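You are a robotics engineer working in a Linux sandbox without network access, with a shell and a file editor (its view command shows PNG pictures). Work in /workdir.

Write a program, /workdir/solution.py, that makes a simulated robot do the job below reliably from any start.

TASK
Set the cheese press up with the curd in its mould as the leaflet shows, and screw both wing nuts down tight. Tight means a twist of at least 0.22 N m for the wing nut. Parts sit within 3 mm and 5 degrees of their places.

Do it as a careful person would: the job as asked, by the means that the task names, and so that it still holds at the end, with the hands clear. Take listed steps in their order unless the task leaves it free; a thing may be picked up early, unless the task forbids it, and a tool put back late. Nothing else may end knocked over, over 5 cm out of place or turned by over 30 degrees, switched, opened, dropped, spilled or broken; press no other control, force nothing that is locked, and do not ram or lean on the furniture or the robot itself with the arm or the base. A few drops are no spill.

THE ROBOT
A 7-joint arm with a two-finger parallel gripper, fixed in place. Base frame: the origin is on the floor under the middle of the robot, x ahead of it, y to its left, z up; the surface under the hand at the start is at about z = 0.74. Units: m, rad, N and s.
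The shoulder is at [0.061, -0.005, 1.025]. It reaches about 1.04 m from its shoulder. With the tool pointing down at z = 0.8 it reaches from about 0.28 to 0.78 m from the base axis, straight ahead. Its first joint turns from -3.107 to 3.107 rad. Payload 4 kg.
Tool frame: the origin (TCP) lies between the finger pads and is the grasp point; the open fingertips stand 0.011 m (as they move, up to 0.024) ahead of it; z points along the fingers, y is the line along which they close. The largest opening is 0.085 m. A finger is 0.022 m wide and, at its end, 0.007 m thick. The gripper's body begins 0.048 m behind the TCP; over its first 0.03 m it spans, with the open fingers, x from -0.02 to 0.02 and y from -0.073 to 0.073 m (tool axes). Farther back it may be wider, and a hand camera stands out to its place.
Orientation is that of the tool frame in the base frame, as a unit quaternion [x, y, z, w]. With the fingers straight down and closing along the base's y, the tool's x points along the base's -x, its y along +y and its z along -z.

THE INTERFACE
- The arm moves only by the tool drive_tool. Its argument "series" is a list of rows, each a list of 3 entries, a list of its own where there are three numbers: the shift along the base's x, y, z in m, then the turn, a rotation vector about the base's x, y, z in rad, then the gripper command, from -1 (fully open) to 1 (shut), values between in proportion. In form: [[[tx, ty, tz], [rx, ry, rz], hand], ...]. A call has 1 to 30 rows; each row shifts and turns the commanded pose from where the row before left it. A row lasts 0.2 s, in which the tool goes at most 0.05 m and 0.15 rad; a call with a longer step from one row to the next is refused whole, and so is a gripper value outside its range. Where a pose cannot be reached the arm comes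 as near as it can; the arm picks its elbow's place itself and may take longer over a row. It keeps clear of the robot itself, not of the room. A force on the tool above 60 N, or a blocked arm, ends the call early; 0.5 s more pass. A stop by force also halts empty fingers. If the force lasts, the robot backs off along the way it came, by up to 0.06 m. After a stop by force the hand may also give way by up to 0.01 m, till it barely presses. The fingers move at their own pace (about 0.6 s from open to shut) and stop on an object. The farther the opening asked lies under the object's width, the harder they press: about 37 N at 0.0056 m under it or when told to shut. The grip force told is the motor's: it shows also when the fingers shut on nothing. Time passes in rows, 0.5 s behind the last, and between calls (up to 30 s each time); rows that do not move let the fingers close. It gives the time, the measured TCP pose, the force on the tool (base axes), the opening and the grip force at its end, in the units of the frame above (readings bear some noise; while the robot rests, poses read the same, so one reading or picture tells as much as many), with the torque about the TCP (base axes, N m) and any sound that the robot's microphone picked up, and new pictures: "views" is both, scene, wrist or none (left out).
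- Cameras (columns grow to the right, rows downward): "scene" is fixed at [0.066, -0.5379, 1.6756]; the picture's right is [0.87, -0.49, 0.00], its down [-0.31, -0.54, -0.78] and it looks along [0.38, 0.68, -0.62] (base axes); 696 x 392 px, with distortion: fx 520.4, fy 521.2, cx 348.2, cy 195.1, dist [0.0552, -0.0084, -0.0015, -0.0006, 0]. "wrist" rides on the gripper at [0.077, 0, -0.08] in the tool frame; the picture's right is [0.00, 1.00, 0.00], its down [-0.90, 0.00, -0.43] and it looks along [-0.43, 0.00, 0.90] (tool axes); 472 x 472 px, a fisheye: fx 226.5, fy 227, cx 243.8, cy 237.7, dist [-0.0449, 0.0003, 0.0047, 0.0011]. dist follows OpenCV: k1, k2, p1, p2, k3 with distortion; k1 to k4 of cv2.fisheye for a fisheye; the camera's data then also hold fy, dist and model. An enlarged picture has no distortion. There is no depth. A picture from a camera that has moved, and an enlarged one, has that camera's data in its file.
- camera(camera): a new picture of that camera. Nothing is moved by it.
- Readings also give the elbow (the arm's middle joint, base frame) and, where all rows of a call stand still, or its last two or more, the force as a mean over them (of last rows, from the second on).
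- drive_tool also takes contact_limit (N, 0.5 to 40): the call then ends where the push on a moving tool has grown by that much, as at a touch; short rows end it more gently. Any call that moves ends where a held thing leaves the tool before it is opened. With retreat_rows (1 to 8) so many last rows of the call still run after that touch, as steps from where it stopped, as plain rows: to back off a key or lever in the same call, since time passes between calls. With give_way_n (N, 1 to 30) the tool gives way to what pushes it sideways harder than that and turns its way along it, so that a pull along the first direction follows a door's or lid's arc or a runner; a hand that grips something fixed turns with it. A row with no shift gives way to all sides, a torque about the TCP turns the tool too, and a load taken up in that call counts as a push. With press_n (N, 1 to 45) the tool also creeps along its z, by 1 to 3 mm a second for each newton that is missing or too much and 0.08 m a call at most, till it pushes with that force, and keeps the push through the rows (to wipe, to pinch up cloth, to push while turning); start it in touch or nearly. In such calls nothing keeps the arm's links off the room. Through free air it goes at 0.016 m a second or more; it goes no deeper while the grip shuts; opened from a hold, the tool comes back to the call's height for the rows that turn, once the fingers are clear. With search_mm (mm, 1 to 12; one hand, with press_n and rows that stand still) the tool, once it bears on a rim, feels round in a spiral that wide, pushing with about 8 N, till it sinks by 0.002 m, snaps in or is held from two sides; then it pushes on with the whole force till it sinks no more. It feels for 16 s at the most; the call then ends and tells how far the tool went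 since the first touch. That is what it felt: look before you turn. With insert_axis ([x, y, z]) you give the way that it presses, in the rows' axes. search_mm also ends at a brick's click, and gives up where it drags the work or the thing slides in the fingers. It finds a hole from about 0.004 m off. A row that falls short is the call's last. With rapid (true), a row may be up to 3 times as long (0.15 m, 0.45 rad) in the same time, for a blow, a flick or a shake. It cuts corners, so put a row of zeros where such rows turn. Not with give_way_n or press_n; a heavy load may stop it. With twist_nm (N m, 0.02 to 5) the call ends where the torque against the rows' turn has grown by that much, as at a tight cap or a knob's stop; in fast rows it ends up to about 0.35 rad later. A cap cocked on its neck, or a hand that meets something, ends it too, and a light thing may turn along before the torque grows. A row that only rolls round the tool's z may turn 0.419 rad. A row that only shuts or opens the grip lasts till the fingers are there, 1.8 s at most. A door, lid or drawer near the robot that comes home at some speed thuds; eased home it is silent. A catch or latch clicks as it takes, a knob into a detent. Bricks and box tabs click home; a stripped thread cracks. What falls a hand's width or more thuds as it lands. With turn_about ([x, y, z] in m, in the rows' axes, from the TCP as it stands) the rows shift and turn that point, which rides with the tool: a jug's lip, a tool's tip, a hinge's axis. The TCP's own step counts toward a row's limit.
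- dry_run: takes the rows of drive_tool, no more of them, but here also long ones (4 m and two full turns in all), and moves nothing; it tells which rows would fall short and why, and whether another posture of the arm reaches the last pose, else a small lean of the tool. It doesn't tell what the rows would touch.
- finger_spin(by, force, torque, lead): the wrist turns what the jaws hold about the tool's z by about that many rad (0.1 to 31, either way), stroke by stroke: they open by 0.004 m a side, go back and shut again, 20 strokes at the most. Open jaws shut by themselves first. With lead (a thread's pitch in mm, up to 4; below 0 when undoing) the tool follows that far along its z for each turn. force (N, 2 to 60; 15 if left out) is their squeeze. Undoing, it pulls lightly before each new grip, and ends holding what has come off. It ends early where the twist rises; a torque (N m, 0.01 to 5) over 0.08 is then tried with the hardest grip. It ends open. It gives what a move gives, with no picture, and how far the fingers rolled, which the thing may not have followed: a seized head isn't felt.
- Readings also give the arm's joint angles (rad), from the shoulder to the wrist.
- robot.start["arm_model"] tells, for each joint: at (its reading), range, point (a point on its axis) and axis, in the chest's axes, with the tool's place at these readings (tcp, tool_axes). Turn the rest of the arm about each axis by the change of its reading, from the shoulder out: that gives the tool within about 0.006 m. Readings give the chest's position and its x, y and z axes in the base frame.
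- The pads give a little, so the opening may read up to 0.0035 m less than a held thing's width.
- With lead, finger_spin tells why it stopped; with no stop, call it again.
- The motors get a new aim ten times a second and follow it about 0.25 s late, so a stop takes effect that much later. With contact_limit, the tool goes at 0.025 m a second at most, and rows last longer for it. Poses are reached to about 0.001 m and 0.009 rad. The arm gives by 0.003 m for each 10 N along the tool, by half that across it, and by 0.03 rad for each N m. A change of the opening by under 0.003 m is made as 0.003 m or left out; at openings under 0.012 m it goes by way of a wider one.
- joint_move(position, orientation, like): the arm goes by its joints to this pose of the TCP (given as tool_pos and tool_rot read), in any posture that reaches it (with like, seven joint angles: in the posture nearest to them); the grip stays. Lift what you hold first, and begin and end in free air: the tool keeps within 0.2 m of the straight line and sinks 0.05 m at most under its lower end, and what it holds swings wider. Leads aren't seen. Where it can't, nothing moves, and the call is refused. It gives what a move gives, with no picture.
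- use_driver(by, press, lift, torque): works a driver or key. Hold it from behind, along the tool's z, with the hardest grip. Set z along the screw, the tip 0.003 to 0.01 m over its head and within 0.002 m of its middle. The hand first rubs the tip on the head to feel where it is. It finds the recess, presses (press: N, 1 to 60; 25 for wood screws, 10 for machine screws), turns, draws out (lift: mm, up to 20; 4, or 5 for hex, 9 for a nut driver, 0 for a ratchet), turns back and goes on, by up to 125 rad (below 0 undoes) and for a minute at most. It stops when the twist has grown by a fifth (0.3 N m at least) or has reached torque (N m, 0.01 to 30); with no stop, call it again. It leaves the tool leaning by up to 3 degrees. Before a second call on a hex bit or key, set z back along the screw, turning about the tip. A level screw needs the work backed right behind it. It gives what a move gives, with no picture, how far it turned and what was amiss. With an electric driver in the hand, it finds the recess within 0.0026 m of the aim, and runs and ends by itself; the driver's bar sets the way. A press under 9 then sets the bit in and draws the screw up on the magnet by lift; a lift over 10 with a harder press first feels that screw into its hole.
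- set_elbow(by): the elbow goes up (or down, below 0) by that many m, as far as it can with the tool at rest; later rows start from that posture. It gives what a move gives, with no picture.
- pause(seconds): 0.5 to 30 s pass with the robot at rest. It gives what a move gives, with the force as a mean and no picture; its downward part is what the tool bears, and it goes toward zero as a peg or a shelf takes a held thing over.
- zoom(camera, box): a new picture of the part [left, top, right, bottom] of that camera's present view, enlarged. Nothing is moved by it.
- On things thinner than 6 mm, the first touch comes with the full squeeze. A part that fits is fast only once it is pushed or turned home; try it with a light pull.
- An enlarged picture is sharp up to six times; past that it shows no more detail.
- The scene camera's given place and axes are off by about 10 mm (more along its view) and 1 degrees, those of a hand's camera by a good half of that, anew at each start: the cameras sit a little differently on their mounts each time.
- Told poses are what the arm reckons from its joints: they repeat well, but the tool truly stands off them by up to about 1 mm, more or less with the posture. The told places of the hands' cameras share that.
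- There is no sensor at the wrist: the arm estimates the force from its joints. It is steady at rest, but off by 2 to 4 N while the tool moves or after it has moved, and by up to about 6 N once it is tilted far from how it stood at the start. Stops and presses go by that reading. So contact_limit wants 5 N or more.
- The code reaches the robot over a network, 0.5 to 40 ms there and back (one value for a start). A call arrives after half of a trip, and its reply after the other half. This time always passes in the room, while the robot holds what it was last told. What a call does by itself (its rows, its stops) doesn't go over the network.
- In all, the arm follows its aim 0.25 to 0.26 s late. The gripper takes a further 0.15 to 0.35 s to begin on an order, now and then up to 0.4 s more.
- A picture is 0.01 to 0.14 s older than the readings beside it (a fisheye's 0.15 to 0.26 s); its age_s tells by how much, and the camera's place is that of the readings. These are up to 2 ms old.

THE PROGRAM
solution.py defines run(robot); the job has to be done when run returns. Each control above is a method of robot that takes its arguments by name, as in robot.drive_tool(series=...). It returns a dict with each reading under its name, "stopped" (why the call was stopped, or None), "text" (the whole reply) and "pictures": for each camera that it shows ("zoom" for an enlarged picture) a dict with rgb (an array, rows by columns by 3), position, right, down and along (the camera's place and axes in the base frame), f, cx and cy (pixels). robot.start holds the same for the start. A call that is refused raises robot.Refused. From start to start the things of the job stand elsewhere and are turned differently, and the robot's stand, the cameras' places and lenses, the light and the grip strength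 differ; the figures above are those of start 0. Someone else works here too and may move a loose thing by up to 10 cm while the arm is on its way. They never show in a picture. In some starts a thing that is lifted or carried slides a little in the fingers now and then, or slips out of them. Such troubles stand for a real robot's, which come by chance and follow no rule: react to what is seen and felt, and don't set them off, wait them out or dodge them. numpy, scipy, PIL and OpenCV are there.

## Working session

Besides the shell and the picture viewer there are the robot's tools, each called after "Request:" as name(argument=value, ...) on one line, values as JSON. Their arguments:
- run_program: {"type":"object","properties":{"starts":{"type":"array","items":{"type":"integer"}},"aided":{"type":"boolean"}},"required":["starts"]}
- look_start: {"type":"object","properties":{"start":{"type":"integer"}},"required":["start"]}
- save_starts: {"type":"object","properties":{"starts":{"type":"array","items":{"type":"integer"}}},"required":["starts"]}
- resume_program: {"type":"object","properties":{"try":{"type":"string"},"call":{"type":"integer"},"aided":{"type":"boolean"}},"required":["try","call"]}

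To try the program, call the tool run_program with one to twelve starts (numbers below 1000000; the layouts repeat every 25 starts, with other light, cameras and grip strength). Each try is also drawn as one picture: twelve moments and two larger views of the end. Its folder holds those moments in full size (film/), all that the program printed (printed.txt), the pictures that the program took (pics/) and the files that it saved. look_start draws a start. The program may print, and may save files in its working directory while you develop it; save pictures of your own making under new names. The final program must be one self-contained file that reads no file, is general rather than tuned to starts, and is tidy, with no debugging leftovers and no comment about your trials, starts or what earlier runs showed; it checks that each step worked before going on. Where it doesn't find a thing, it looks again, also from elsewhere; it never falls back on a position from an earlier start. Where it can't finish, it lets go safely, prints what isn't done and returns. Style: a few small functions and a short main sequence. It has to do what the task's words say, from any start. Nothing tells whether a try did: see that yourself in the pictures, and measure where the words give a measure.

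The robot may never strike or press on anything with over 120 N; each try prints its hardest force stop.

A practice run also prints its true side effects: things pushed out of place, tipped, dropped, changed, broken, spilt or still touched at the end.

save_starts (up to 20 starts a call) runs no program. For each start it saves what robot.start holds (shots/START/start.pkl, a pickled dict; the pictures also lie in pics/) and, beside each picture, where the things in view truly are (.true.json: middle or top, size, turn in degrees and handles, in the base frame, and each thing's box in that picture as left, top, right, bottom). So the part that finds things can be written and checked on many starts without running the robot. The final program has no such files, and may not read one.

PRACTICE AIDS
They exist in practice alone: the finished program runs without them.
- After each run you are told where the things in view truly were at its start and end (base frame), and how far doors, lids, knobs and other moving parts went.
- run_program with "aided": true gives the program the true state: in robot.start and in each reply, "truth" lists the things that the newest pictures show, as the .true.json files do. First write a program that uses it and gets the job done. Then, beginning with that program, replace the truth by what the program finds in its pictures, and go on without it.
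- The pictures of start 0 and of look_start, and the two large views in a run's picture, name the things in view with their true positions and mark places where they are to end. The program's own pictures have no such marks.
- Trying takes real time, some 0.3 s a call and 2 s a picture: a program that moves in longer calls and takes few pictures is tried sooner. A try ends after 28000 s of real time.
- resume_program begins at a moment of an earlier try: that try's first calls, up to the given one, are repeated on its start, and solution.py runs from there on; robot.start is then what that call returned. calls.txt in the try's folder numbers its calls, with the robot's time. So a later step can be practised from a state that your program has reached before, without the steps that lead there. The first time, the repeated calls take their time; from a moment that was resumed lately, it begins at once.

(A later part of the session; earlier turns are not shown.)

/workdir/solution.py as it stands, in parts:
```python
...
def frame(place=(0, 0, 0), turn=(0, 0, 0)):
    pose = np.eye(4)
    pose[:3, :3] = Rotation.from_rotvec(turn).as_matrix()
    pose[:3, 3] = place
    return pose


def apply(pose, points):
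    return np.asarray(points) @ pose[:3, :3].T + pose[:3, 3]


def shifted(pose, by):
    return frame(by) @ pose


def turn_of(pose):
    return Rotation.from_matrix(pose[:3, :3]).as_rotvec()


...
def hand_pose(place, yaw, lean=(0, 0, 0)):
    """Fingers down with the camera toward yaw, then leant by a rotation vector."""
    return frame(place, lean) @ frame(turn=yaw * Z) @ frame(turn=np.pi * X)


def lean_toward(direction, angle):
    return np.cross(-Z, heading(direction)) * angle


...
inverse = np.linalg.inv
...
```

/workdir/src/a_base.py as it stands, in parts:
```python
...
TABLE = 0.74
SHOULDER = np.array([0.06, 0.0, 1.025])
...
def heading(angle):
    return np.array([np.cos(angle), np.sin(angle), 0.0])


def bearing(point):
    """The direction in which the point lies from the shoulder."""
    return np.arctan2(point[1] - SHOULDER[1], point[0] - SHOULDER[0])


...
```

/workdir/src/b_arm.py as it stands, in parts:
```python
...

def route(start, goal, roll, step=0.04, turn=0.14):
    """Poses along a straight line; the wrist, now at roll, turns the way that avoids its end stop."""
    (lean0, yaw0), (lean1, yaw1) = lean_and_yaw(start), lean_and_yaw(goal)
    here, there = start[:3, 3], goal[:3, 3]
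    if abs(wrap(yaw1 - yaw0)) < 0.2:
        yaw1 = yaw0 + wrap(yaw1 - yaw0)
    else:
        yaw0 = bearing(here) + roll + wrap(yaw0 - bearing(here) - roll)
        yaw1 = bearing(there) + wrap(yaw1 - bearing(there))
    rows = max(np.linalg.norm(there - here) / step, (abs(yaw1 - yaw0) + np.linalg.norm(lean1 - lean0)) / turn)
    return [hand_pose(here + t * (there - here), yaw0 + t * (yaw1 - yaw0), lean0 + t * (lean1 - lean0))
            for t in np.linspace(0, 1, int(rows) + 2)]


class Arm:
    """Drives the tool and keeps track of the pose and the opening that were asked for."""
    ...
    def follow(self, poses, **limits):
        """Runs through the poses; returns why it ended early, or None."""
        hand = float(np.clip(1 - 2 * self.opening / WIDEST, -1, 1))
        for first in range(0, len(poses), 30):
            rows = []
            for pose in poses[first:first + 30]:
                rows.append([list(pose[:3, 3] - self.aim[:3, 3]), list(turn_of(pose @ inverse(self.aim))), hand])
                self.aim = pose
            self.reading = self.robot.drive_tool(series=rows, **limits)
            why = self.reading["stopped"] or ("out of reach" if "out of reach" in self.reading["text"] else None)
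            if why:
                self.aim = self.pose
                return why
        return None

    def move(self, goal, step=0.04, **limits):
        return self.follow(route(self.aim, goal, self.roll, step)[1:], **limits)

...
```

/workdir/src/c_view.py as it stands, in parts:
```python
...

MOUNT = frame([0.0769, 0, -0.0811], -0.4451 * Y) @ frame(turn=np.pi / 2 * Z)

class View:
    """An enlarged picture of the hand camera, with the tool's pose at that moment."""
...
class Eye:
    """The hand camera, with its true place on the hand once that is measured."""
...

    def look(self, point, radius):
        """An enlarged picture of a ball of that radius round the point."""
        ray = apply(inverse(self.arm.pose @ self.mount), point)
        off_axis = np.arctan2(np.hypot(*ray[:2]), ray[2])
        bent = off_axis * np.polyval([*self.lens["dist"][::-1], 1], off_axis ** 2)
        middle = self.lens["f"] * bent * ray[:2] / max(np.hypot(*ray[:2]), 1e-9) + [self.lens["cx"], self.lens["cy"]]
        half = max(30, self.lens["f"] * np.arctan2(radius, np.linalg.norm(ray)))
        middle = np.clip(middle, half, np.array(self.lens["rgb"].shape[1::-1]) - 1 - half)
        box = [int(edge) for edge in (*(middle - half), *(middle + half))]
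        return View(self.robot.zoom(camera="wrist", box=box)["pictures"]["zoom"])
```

View /workdir/pics/m.png

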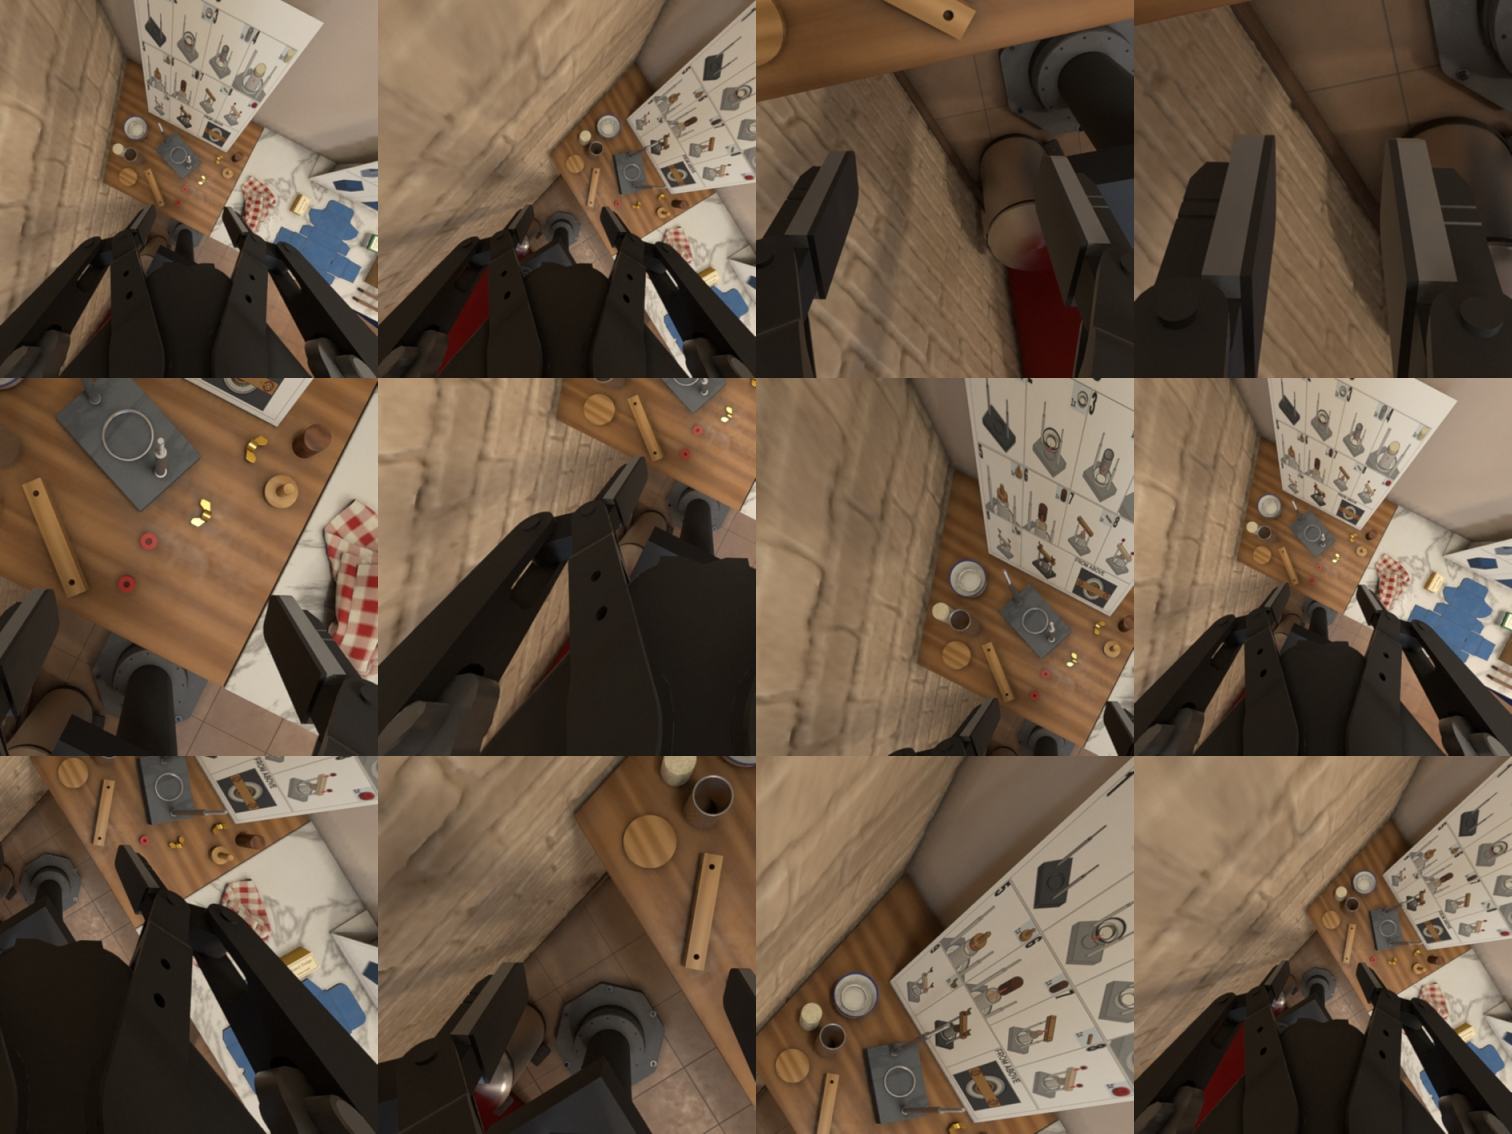

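```bash
cd /workdir && cat > lay.py <<'E'
import json,pickle,os,numpy as np
def things(s):
    seen={}
    for c in ('scene','wrist'):
        for t in json.load(open(f'shots/{s}/pics/000_{c}.true.json'))['things']: seen[(t['name'],tuple(t['centre']))]=t
    return list(seen.values())
if __name__=='__main__':
  for s in range(13):
    st=pickle.load(open(f'shots/{s}/start.pkl','rb')); T=things(s)
    pol=lambda p:'%.2f/%.0f'%(np.hypot(p[0]-.06,p[1]),np.degrees(np.arctan2(p[1],p[0]-.06)))
    sc=st['pictures']['scene']; c=sc['position']+sc['along']*(.74-sc['position'][2])/sc['along'][2]
    ab={'press base':'B','whey dish':'D','cheese mould':'M','curd':'C','follower disc':'F','pusher block':'P','press bar':'R','thick washer':'W','wing nut':'N'}
    print(s,'tool',pol(st['tool_pos']),'z%.2f'%st['tool_pos'][2],'j7 %.1f'%st['joint angles'][6],'look',pol(c),' '.join(ab[t['name']]+pol(t['centre']) for t in sorted(T,key=lambda t:t['name']) if t['name'] in ab))
E
python3 lay.py; cat > t6.py <<'E'
import pickle,numpy as np,re,cv2
st=pickle.load(open('shots/0/start.pkl','rb')); print({k:v for k,v in st['pictures']['wrist'].items() if k!='rgb'}); print(st.keys())
print(st['arm_model'])
E
python3 t6.py; grep zoom runs/013_start25/calls.txt | head -12
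```

```text
0 tool 0.44/29 z1.02 j7 2.4 look 0.76/40 M0.69/47 C0.74/51 F0.61/8 R0.53/43 B0.66/30 P0.69/7 W0.50/27 W0.44/32 D0.82/43 N0.66/13 N0.55/19
1 tool 0.45/19 z0.99 j7 2.5 look 0.64/50 M0.71/48 C0.90/47 F0.61/13 R0.52/44 B0.68/32 P0.55/19 W0.46/17 W0.39/34 D0.81/43 N0.47/29 N0.38/16
2 tool 0.49/32 z1.03 j7 2.4 look 0.72/40 M0.81/53 C0.61/60 F0.48/39 R0.43/48 B0.62/33 P0.45/28 W0.53/47 W0.56/16 D0.72/47 N0.58/22 N0.63/11
3 tool 0.41/72 z1.07 j7 1.9 look 0.58/38 M0.72/49 C0.43/35 F0.56/13 R0.38/41 B0.55/30 P0.45/13 W0.63/18 W0.39/3 D0.86/39 N0.39/24 N0.48/4
4 tool 0.46/2 z1.03 j7 2.6 look 0.52/35 M0.68/45 C0.72/55 F0.63/7 R0.47/36 B0.61/31 P0.73/28 W0.52/11 W0.36/25 D0.83/46 N0.46/17 N0.35/12
5 tool 0.45/70 z1.06 j7 1.9 look 0.66/42 M0.75/56 C0.49/45 F0.61/20 R0.49/32 B0.64/40 P0.43/25 W0.59/53 W0.62/27 D0.81/49 N0.36/30 N0.37/20
6 tool 0.49/31 z1.05 j7 2.5 look 0.65/31 M0.70/53 C0.61/62 F0.59/19 R0.52/47 B0.63/37 P0.38/21 W0.48/17 W0.71/10 D0.81/48 N0.33/32 N0.37/39
7 tool 0.43/62 z1.03 j7 2.1 look 0.61/29 M0.67/54 C0.60/50 F0.55/8 R0.45/41 B0.59/27 P0.57/-1 W0.38/14 W0.40/5 D0.72/42 N0.45/16 N0.48/5
8 tool 0.45/83 z1.03 j7 1.7 look 0.71/42 M0.64/49 C0.72/55 F0.64/23 R0.55/52 B0.71/36 P0.51/33 W0.73/13 W0.55/39 D0.88/47 N0.57/27 N0.43/31
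9 tool 0.43/-65 z1.08 j7 -2.0 look 0.62/-55 M0.56/-53 C0.68/-53 F0.73/-75 R0.71/-43 B0.63/-66 P0.53/-61 W0.59/-79 W0.47/-60 D0.79/-57 N0.48/-89 N0.38/-88
10 tool 0.46/-14 z1.06 j7 -2.7 look 0.64/34 M0.64/50 C0.57/61 F0.54/12 R0.42/38 B0.55/29 P0.57/4 W0.52/44 W0.50/3 D0.72/43 N0.35/8 N0.44/15
11 tool 0.41/12 z1.02 j7 2.5 look 0.52/44 M0.70/56 C0.55/53 F0.55/11 R0.43/40 B0.63/35 P0.50/16 W0.68/47 W0.45/25 D0.83/48 N0.63/17 N0.34/21
12 tool 0.46/-7 z1.00 j7 -2.7 look 0.56/37 M0.75/55 C0.65/65 F0.57/23 R0.50/46 B0.64/40 P0.35/32 W0.63/22 W0.45/26 D0.80/46 N0.66/12 N0.42/16
{'position': array([0.3664, 0.2153, 1.0975]), 'right': array([-9.0e-04,  1.0e+00, -2.1e-03]), 'down': array([0.9031, 0.0017, 0.4294]), 'along': array([ 0.4294, -0.0015, -0.9031]), 'f': 226.5, 'cx': 243.8, 'cy': 237.7, 'fy': 227.0, 'dist': array([-0.0449,  0.0003,  0.0047,  0.0011]), 'model': 'fisheye', 'age_s': 0.249}
dict_keys(['stopped', 'text', 'time', 'tool_pos', 'tool_rot', 'wrist_force', 'wrist_torque', 'width', 'gripper_force', 'joint angles', 'elbow', 'chest position', 'chest axes', 'pictures', 'arm_model'])
{'at': [0.10437, 0.40317, -0.59271, 1.52437, 0.23126, 1.28543, 2.41676], 'range': [[-3.05433, 3.05433], [-2.19911, 2.19911], [-3.05433, 3.05433], [0.03491, 2.53073], [-3.05433, 3.05433], [-2.04204, 2.04204], [-3.05433, 3.05433]], 'point': [[0.06, 0.0, -0.1284], [0.0606, -0.0053, 0.0], [0.1433, -0.0031, 0.1935], [0.2216, 0.0104, 0.3884], [0.3674, 0.148, 0.3309], [0.4434, 0.2155, 0.301], [0.4432, 0.2154, 0.1336]], 'axis': [[0.0, 0.0, 1.0], [-0.1042, 0.9946, 0.0], [-0.3902, -0.0409, -0.9198], [-0.5974, 0.7714, 0.2192], [-0.7179, -0.6362, 0.2824], [-0.6634, 0.7483, -0.0007], [0.0002, 0.0012, 1.0]], 'slides': [False, False, False, False, False, False, False], 'tcp': [0.4432, 0.2153, -0.0085], 'tool_axes':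 [[-1.0, -0.0006, 0.0002], [-0.0006, 1.0, -0.0012], [-0.0002, -0.0012, -1.0]]}
2 5.2 s zoom
3 5.2 s zoom
4 5.2 s zoom
5 5.2 s zoom
6 5.3 s zoom
8 8.0 s zoom
9 8.0 s zoom
10 8.0 s zoom
11 8.0 s zoom
12 8.1 s zoom
14 10.9 s zoom
15 11.0 s zoom
```

```bash
cd /workdir && cat > t7.py <<'E'
exec(open('src/a_base.py').read()); exec(open('src/c_view.py').read())
import pickle
L=pickle.load(open('runs/013_start25/data.pkl','rb'))
import json,glob
lens=json.load(open(sorted(glob.glob('runs/013_start25/pics/*wrist.json'))[0])); print(lens)
print(open('runs/013_start25/calls.txt').read()[:200]); print({k:v for k,v in L['survey'][0].items() if k!='rgb'})
E
python3 t7.py; ls runs/013_start25 runs/013_start25/pics | head -30; cat runs/013_start25/pics/00[23]*.json | head -50
```

```text
{'position': [0.2181, 0.3637, 1.0789], 'right': [0.0026, 1.0, -0.001], 'down': [0.9033, -0.0019, 0.4289], 'along': [0.4289, -0.002, -0.9033], 'f': 226.5, 'cx': 243.8, 'cy': 237.7, 'fy': 227.0, 'dist': [-0.0449, 0.0003, 0.0047, 0.0011], 'model': 'fisheye', 'age_s': 0.209}
1 5.1 s drive_tool
2 5.2 s zoom
3 5.2 s zoom
4 5.2 s zoom
5 5.2 s zoom
6 5.3 s zoom
7 7.9 s drive_tool
8 8.0 s zoom
9 8.0 s zoom
10 8.0 s zoom
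11 8.0 s zoom
12 8.1 s zoom
13 10.9 s drive_tool
14 10.9 
{'position': array([0.5174, 0.2149, 1.1755]), 'right': array([ 4.234e-01, -9.059e-01,  1.000e-04]), 'down': array([-0.906 , -0.4234, -0.001 ]), 'along': array([ 9.e-04,  3.e-04, -1.e+00]), 'f': 342.7, 'cx': 200.1, 'cy': 202.4, 'age_s': 0.21}
runs/013_start25:
calls.txt
data.pkl
film
film.png
pics
printed.txt
solution.py

runs/013_start25/pics:
000_scene.json
000_scene.png
000_wrist.json
000_wrist.png
003_zoom.json
003_zoom.png
004_zoom.json
004_zoom.png
005_zoom.json
005_zoom.png
006_zoom.json
006_zoom.png
007_zoom.json
007_zoom.png
009_zoom.json
009_zoom.png
010_zoom.json
010_zoom.png
011_zoom.json
011_zoom.png
{"position": [0.5174, 0.215, 1.1755], "right": [0.424, -0.9056, 0.0009], "down": [-0.9057, -0.424, -0.0008], "along": [0.001, -0.0005, -1.0], "f": 110.0, "cx": 235.8, "cy": 235.8, "age_s": 0.214}
```

```bash
cd /workdir && cat > t7.py <<'E'
exec(open('src/a_base.py').read()); exec(open('src/c_view.py').read())
import pickle,json,types
np.set_printoptions(precision=3,suppress=True)
L=pickle.load(open('runs/013_start25/data.pkl','rb'))
lens=json.load(open('runs/013_start25/pics/000_wrist.json')); lens['rgb']=np.zeros((472,472,3))
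sc=json.load(open('runs/013_start25/pics/000_scene.json')); sc={k:np.array(v) for k,v in sc.items()}
c=sc['position']+sc['along']*(TABLE-sc['position'][2])/sc['along'][2]; az=bearing(c); S=SHOULDER*[1,1,0]; mid=S+.6*heading(az)+TABLE*Z
K=np.array([[lens['f'],0,lens['cx']],[0,lens['fy'],lens['cy']],[0,0,1]])
k=0
for _ in range(2):
  for i in (-1,1):
    for j in (-1,1):
        p=L['survey'][k]; k+=1
        class R:
            start={'pictures':{'wrist':lens}}
            def zoom(s,camera,box):
                l,t,r,b=box
                u=cv2.fisheye.undistortPoints(np.array([[[l,t],[r,t],[r,b],[l,b],[(l+r)/2,(t+b)/2]]],float),K,np.array(lens['dist']))[0]
                print(box,'crop x',np.array([-p['cx'],471-p['cx']])/p['f'],'y',np.array([-p['cy'],471-p['cy']])/p['f'],'| corners x',u[:,0],'y',u[:,1]); return {'pictures':{'zoom':p}}
        e=Eye(R(),types.SimpleNamespace(pose=View(p).tool)); e.look(mid+.15*i*heading(az)+.17*j*heading(az+np.pi/2),.25)
E
python3 t7.py
```

```text
[141, 133, 376, 368] crop x [-0.584  0.79 ] y [-0.591  0.784] | corners x [-0.544  0.75   0.802 -0.578  0.065] y [-0.553 -0.593  0.788  0.731  0.057]
[15, 195, 211, 391] crop x [-2.143  0.335] y [-0.338  2.139] | corners x [-1.808 -0.148 -0.179 -2.695 -0.683] y [-0.337 -0.192  0.834  1.802  0.288]
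[113, 14, 319, 221] crop x [-2.143  0.592] y [-2.143  0.592] | corners x [-1.286  0.607  0.347 -0.666 -0.139] y [-2.195 -1.8   -0.077 -0.085 -0.599]
[0, 84, 178, 262] crop x [-2.144  2.138] y [-2.144  2.138] | corners x [-3.406 -0.371 -0.302 -2.119 -0.876] y [-2.143 -0.865  0.111  0.211 -0.365]
[267, 187, 467, 387] crop x [-0.396  2.139] y [-0.396  2.139] | corners x [0.105 1.716 2.428 0.124 0.629] y [-0.229 -0.389  1.62   0.798  0.251]
[98, 135, 332, 369] crop x [-0.944  0.497] y [-0.61   0.831] | corners x [-0.858  0.453  0.483 -0.927 -0.128] y [-0.603 -0.526  0.717  0.833  0.063]
[288, 71, 471, 254] crop x [-0.123  2.14 ] y [-2.143  0.12 ] | corners x [0.254 2.901 1.734 0.198 0.736] y [-0.956 -2.124  0.124  0.073 -0.407]
[148, 13, 355, 219] crop x [-2.144  2.138] y [-2.144  2.138] | corners x [-0.824  1.011  0.543 -0.456  0.038] y [-1.929 -2.038 -0.091 -0.089 -0.604]
```

```bash
cd /workdir && python3 - <<'E'
import re
s=open('src/b_arm.py').read()
s=s.replace('''            rows = []
            for pose in poses[first:first + 30]:
                rows.append([list(pose[:3, 3] - self.aim[:3, 3]), list(turn_of(pose @ inverse(self.aim))), hand])
                self.aim = pose
''','''            rows, last = [], self.pose
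            for pose in poses[first:first + 30]:
                rows.append([list(pose[:3, 3] - last[:3, 3]), list(turn_of(pose @ inverse(last))), hand])
                last = self.aim = pose
''').replace("turn=0.14","turn=0.13")
open('src/b_arm.py','w').write(s)
s=open('src/c_view.py').read()
i=s.index('    def look(')
s=s[:i]+'''    def zoom(self, middle, half):
        """An enlarged picture of a square that is given by the slopes of its rays."""
        corners = np.clip(middle + half * np.array([[-1, -1], [1, -1], [1, 1], [-1, 1]]), -2, 2)
        lens = np.array([[self.lens["f"], 0, self.lens["cx"]], [0, self.lens["fy"], self.lens["cy"]], [0, 0, 1]])
        u, v = cv2.fisheye.distortPoints(corners[None].astype(float), lens, np.array(self.lens["dist"]))[0].T
        box = np.clip([max(u[0], u[3]), max(v[0], v[1]), min(u[1], u[2]), min(v[2], v[3])], 0, len(self.lens["rgb"]) - 1)
        return View(self.robot.zoom(camera="wrist", box=[int(edge) for edge in box])["pictures"]["zoom"])

    def look(self, point, radius):
        """An enlarged picture of a ball of that radius round the point."""
        ray = apply(inverse(self.arm.pose @ self.mount), point)
        return self.zoom(ray[:2] / ray[2], max(0.15, radius * np.linalg.norm(ray) / ray[2] ** 2))
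'''
s=s.replace("frame([0.0769, 0, -0.0811], -0.4451 * Y)","frame([0.0769, 0, -0.081], -0.4451 * Y)")
open('src/c_view.py','w').write(s)
E
cat > exp.py <<'E'


def run(robot):
    import pickle
    np.set_printoptions(precision=4, suppress=True)
    arm=Arm(robot); eye=Eye(robot,arm); L={}
    sc=robot.start['pictures']['scene']; c=sc['position']+sc['along']*(TABLE-sc['position'][2])/sc['along'][2]
    az=bearing(c); S=SHOULDER*[1,1,0]; out=[]
    def mv(T):
        w=arm.move(T); e=arm.pose[:3,3]-T[:3,3]
        out.append(f"{w or ''}{np.round(e*1e3,1)}")
    def keep(k,v): L.setdefault(k,[]).append(v.raw)
    def station(r,b,side=0): mv(hand_pose(S+(r-.035)*heading(b)+side*heading(b+np.pi/2)+1.07*Z,b,lean_toward(b,.445)))
    station(.52,az); keep('first',eye.zoom(np.array([0,-.3]),.75))
    T=[t for t in robot.start['truth'] if t['name']=='press base'][0]; P=np.array(T['centre']); P[2]=.76; b=bearing(P)
    for r,db in ((.43,-.33),(.62,-.27),(.62,.25),(.43,.3)):
        station(r,b+db); keep('survey',eye.zoom(np.array([0,-.2]),.55))
        if r>.5:
            L.setdefault('fish',[]).append(robot.camera(camera='wrist')['pictures']['wrist']); keep('wide',eye.zoom(np.array([0,-.5]),1.2))
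            station(r,b+db,-.03*np.sign(db))
            L['fish'].append(robot.camera(camera='wrist')['pictures']['wrist']); keep('wide',eye.zoom(np.array([0,-.5]),1.2))
    for roll,lean,D in ((0,.3,.2),(-1.7,.3,.21),(1.5,.3,.21),(2.6,.3,.23)):
        H=hand_pose(P,b+roll,lean_toward(b,lean))@frame(-D*Z); mv(H)
        keep('base',eye.look(P+.02*Z,.115))
    H=hand_pose(S+.5*heading(b)+1.0*Z,b+1); mv(H)
    for k in range(3): mv(H)
    for d in (.001,.001,.0005,.0005): H=shifted(H,[d,-d,0]); mv(H)
    print(' '.join(out))
    L['truth']=robot.start['truth']
    pickle.dump(L,open('data.pkl','wb'))
E
cat src/[abc]_*.py exp.py > solution.py
```

```text
(no output)
```

Request:
run_program(starts=[25,34], aided=true)

```text
start 25: the program ran to its end; ended at 37 s after 36 calls; force stops 0; side effects: none; picture: runs/014_start25/film.png
truly, at the start (base frame, m): press base middle [0.631, 0.327, 0.816], turned 69.0 degrees; whey dish middle [0.654, 0.563, 0.751], turned 24.0 degrees; cheese mould middle [0.531, 0.499, 0.77], turned 93.0 degrees; curd middle [0.53, 0.576, 0.759], turned 83.0 degrees; follower disc middle [0.663, 0.083, 0.758], turned -93.0 degrees; pusher block middle [0.747, 0.079, 0.758], turned 134.0 degrees; press bar middle [0.445, 0.359, 0.749], turned -131.0 degrees; thick washer middle [0.504, 0.23, 0.744], turned 14.0 degrees; thick washer middle [0.43, 0.23, 0.744], turned -140.0 degrees; wing nut middle [0.705, 0.149, 0.748], turned -6.0 degrees; wing nut middle [0.579, 0.175, 0.748], turned -180.0 degrees; curd board middle [0.433, 0.5, 0.744], turned 90.0 degrees
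truly, at the end (base frame, m): press base middle [0.631, 0.327, 0.816], turned 69.0 degrees; whey dish middle [0.654, 0.563, 0.751], turned 24.0 degrees; cheese mould middle [0.531, 0.499, 0.77], turned 93.0 degrees; curd middle [0.53, 0.576, 0.759], turned 83.0 degrees; follower disc middle [0.663, 0.083, 0.758], turned -93.0 degrees; pusher block middle [0.747, 0.079, 0.758], turned 134.0 degrees; press bar middle [0.445, 0.359, 0.749], turned -131.0 degrees; thick washer middle [0.504, 0.23, 0.744], turned 14.0 degrees; thick washer middle [0.43, 0.23, 0.744], turned -140.0 degrees; wing nut middle [0.705, 0.149, 0.748], turned -6.0 degrees; wing nut middle [0.579, 0.175, 0.748], turned -180.0 degrees; curd board middle [0.433, 0.5, 0.744], turned 90.0 degrees; cheese press leaflet middle [0.851, 0.341, 0.873], turned -91.0 degrees; tea towel middle [0.57, -0.107, 0.76], its own corners [[0.41, -0.119, 0.741], [0.56, -0.169, 0.741], [0.665, -0.022, 0.741], [0.613, -0.061, 0.768]], 20% lying open
[ 0.9 -1.3  0.5] [-0.1  0.3 -0.1] [-1.  -0.4 -0.4] [ 0.5 -0.2  0.2] [0.3 0.  0.4] [ 0.2 -0.3  0. ] [-0.9 -0.9  0. ] [ 1.5  1.6 -0.2] [-1.  -0.2  0.7] [ 0.1  0.4 -0.4] [-0.9 -0.7  0.2] [1.  0.  0.3] [-0.4 -0.6 -0.6] [0.3 0.4 0.5] [0.2 0.6 0.4] [-0.8 -0.4 -0.2] [ 0.1 -0.1 -0.2] [ 0.5 -0.2 -0.1] [ 0.   0.1 -0.3]

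start 34: the program ran to its end; ended at 40 s after 36 calls; force stops 0; side effects: none; picture: runs/014_start34/film.png
truly, at the start (base frame, m): press base middle [0.312, -0.576, 0.816], turned 180.0 degrees; whey dish middle [0.487, -0.667, 0.751], turned 179.0 degrees; cheese mould middle [0.399, -0.45, 0.77], turned 157.0 degrees; curd middle [0.468, -0.545, 0.759], turned -112.0 degrees; follower disc middle [0.251, -0.702, 0.758], turned 98.0 degrees; pusher block middle [0.319, -0.464, 0.758], turned 21.0 degrees; press bar middle [0.579, -0.478, 0.749], turned 94.0 degrees; thick washer middle [0.174, -0.577, 0.744], turned -161.0 degrees; thick washer middle [0.295, -0.405, 0.744], turned 2.0 degrees; wing nut middle [0.065, -0.481, 0.748], turned 145.0 degrees; wing nut middle [0.071, -0.384, 0.748], turned -19.0 degrees; tea towel middle [-0.107, -0.569, 0.76], its own corners [[-0.119, -0.41, 0.741], [-0.169, -0.56, 0.741], [-0.022, -0.665, 0.741], [-0.061, -0.613, 0.768]], 20% lying open
truly, at the end (base frame, m): press base middle [0.312, -0.576, 0.816], turned 180.0 degrees; whey dish middle [0.487, -0.667, 0.751], turned 179.0 degrees; cheese mould middle [0.399, -0.45, 0.77], turned 157.0 degrees; curd middle [0.468, -0.545, 0.759], turned -112.0 degrees; follower disc middle [0.251, -0.702, 0.758], turned 98.0 degrees; pusher block middle [0.319, -0.464, 0.758], turned 21.0 degrees; press bar middle [0.579, -0.478, 0.749], turned 94.0 degrees; thick washer middle [0.174, -0.577, 0.744], turned -161.0 degrees; thick washer middle [0.295, -0.405, 0.744], turned 2.0 degrees; wing nut middle [0.065, -0.481, 0.748], turned 145.0 degrees; wing nut middle [0.071, -0.384, 0.748], turned -19.0 degrees; curd board middle [0.5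, -0.433, 0.744], turned 0.0 degrees; cheese press leaflet middle [0.33, -0.847, 0.873], turned 180.0 degrees
[ 0.4 -0.  -0.7] [-1.5 -0.3 -0.3] [ 0.2 -1.3  0.2] [ 0.1  1.4 -0.2] [-1.2 -0.6  0.3] [0.8 0.3 0. ] [ 0.2 -0.7  0.4] [-0.4  1.3 -0.5] [-0.2 -0.2 -0.3] [-0.5  0.2 -0.2] [-0.8  0.4 -0.3] [ 0.8 -0.8  1.2] [ 0.4 -0.2 -0.2] [ 0.1  0.7 -0.5] [-0.2  0.2  0.6] [-0.1 -0.7 -0.7] [-0.1  0.3  0.7] [ 0.3 -0.6 -0.3] [-0.3 -0.2  0.5]
```

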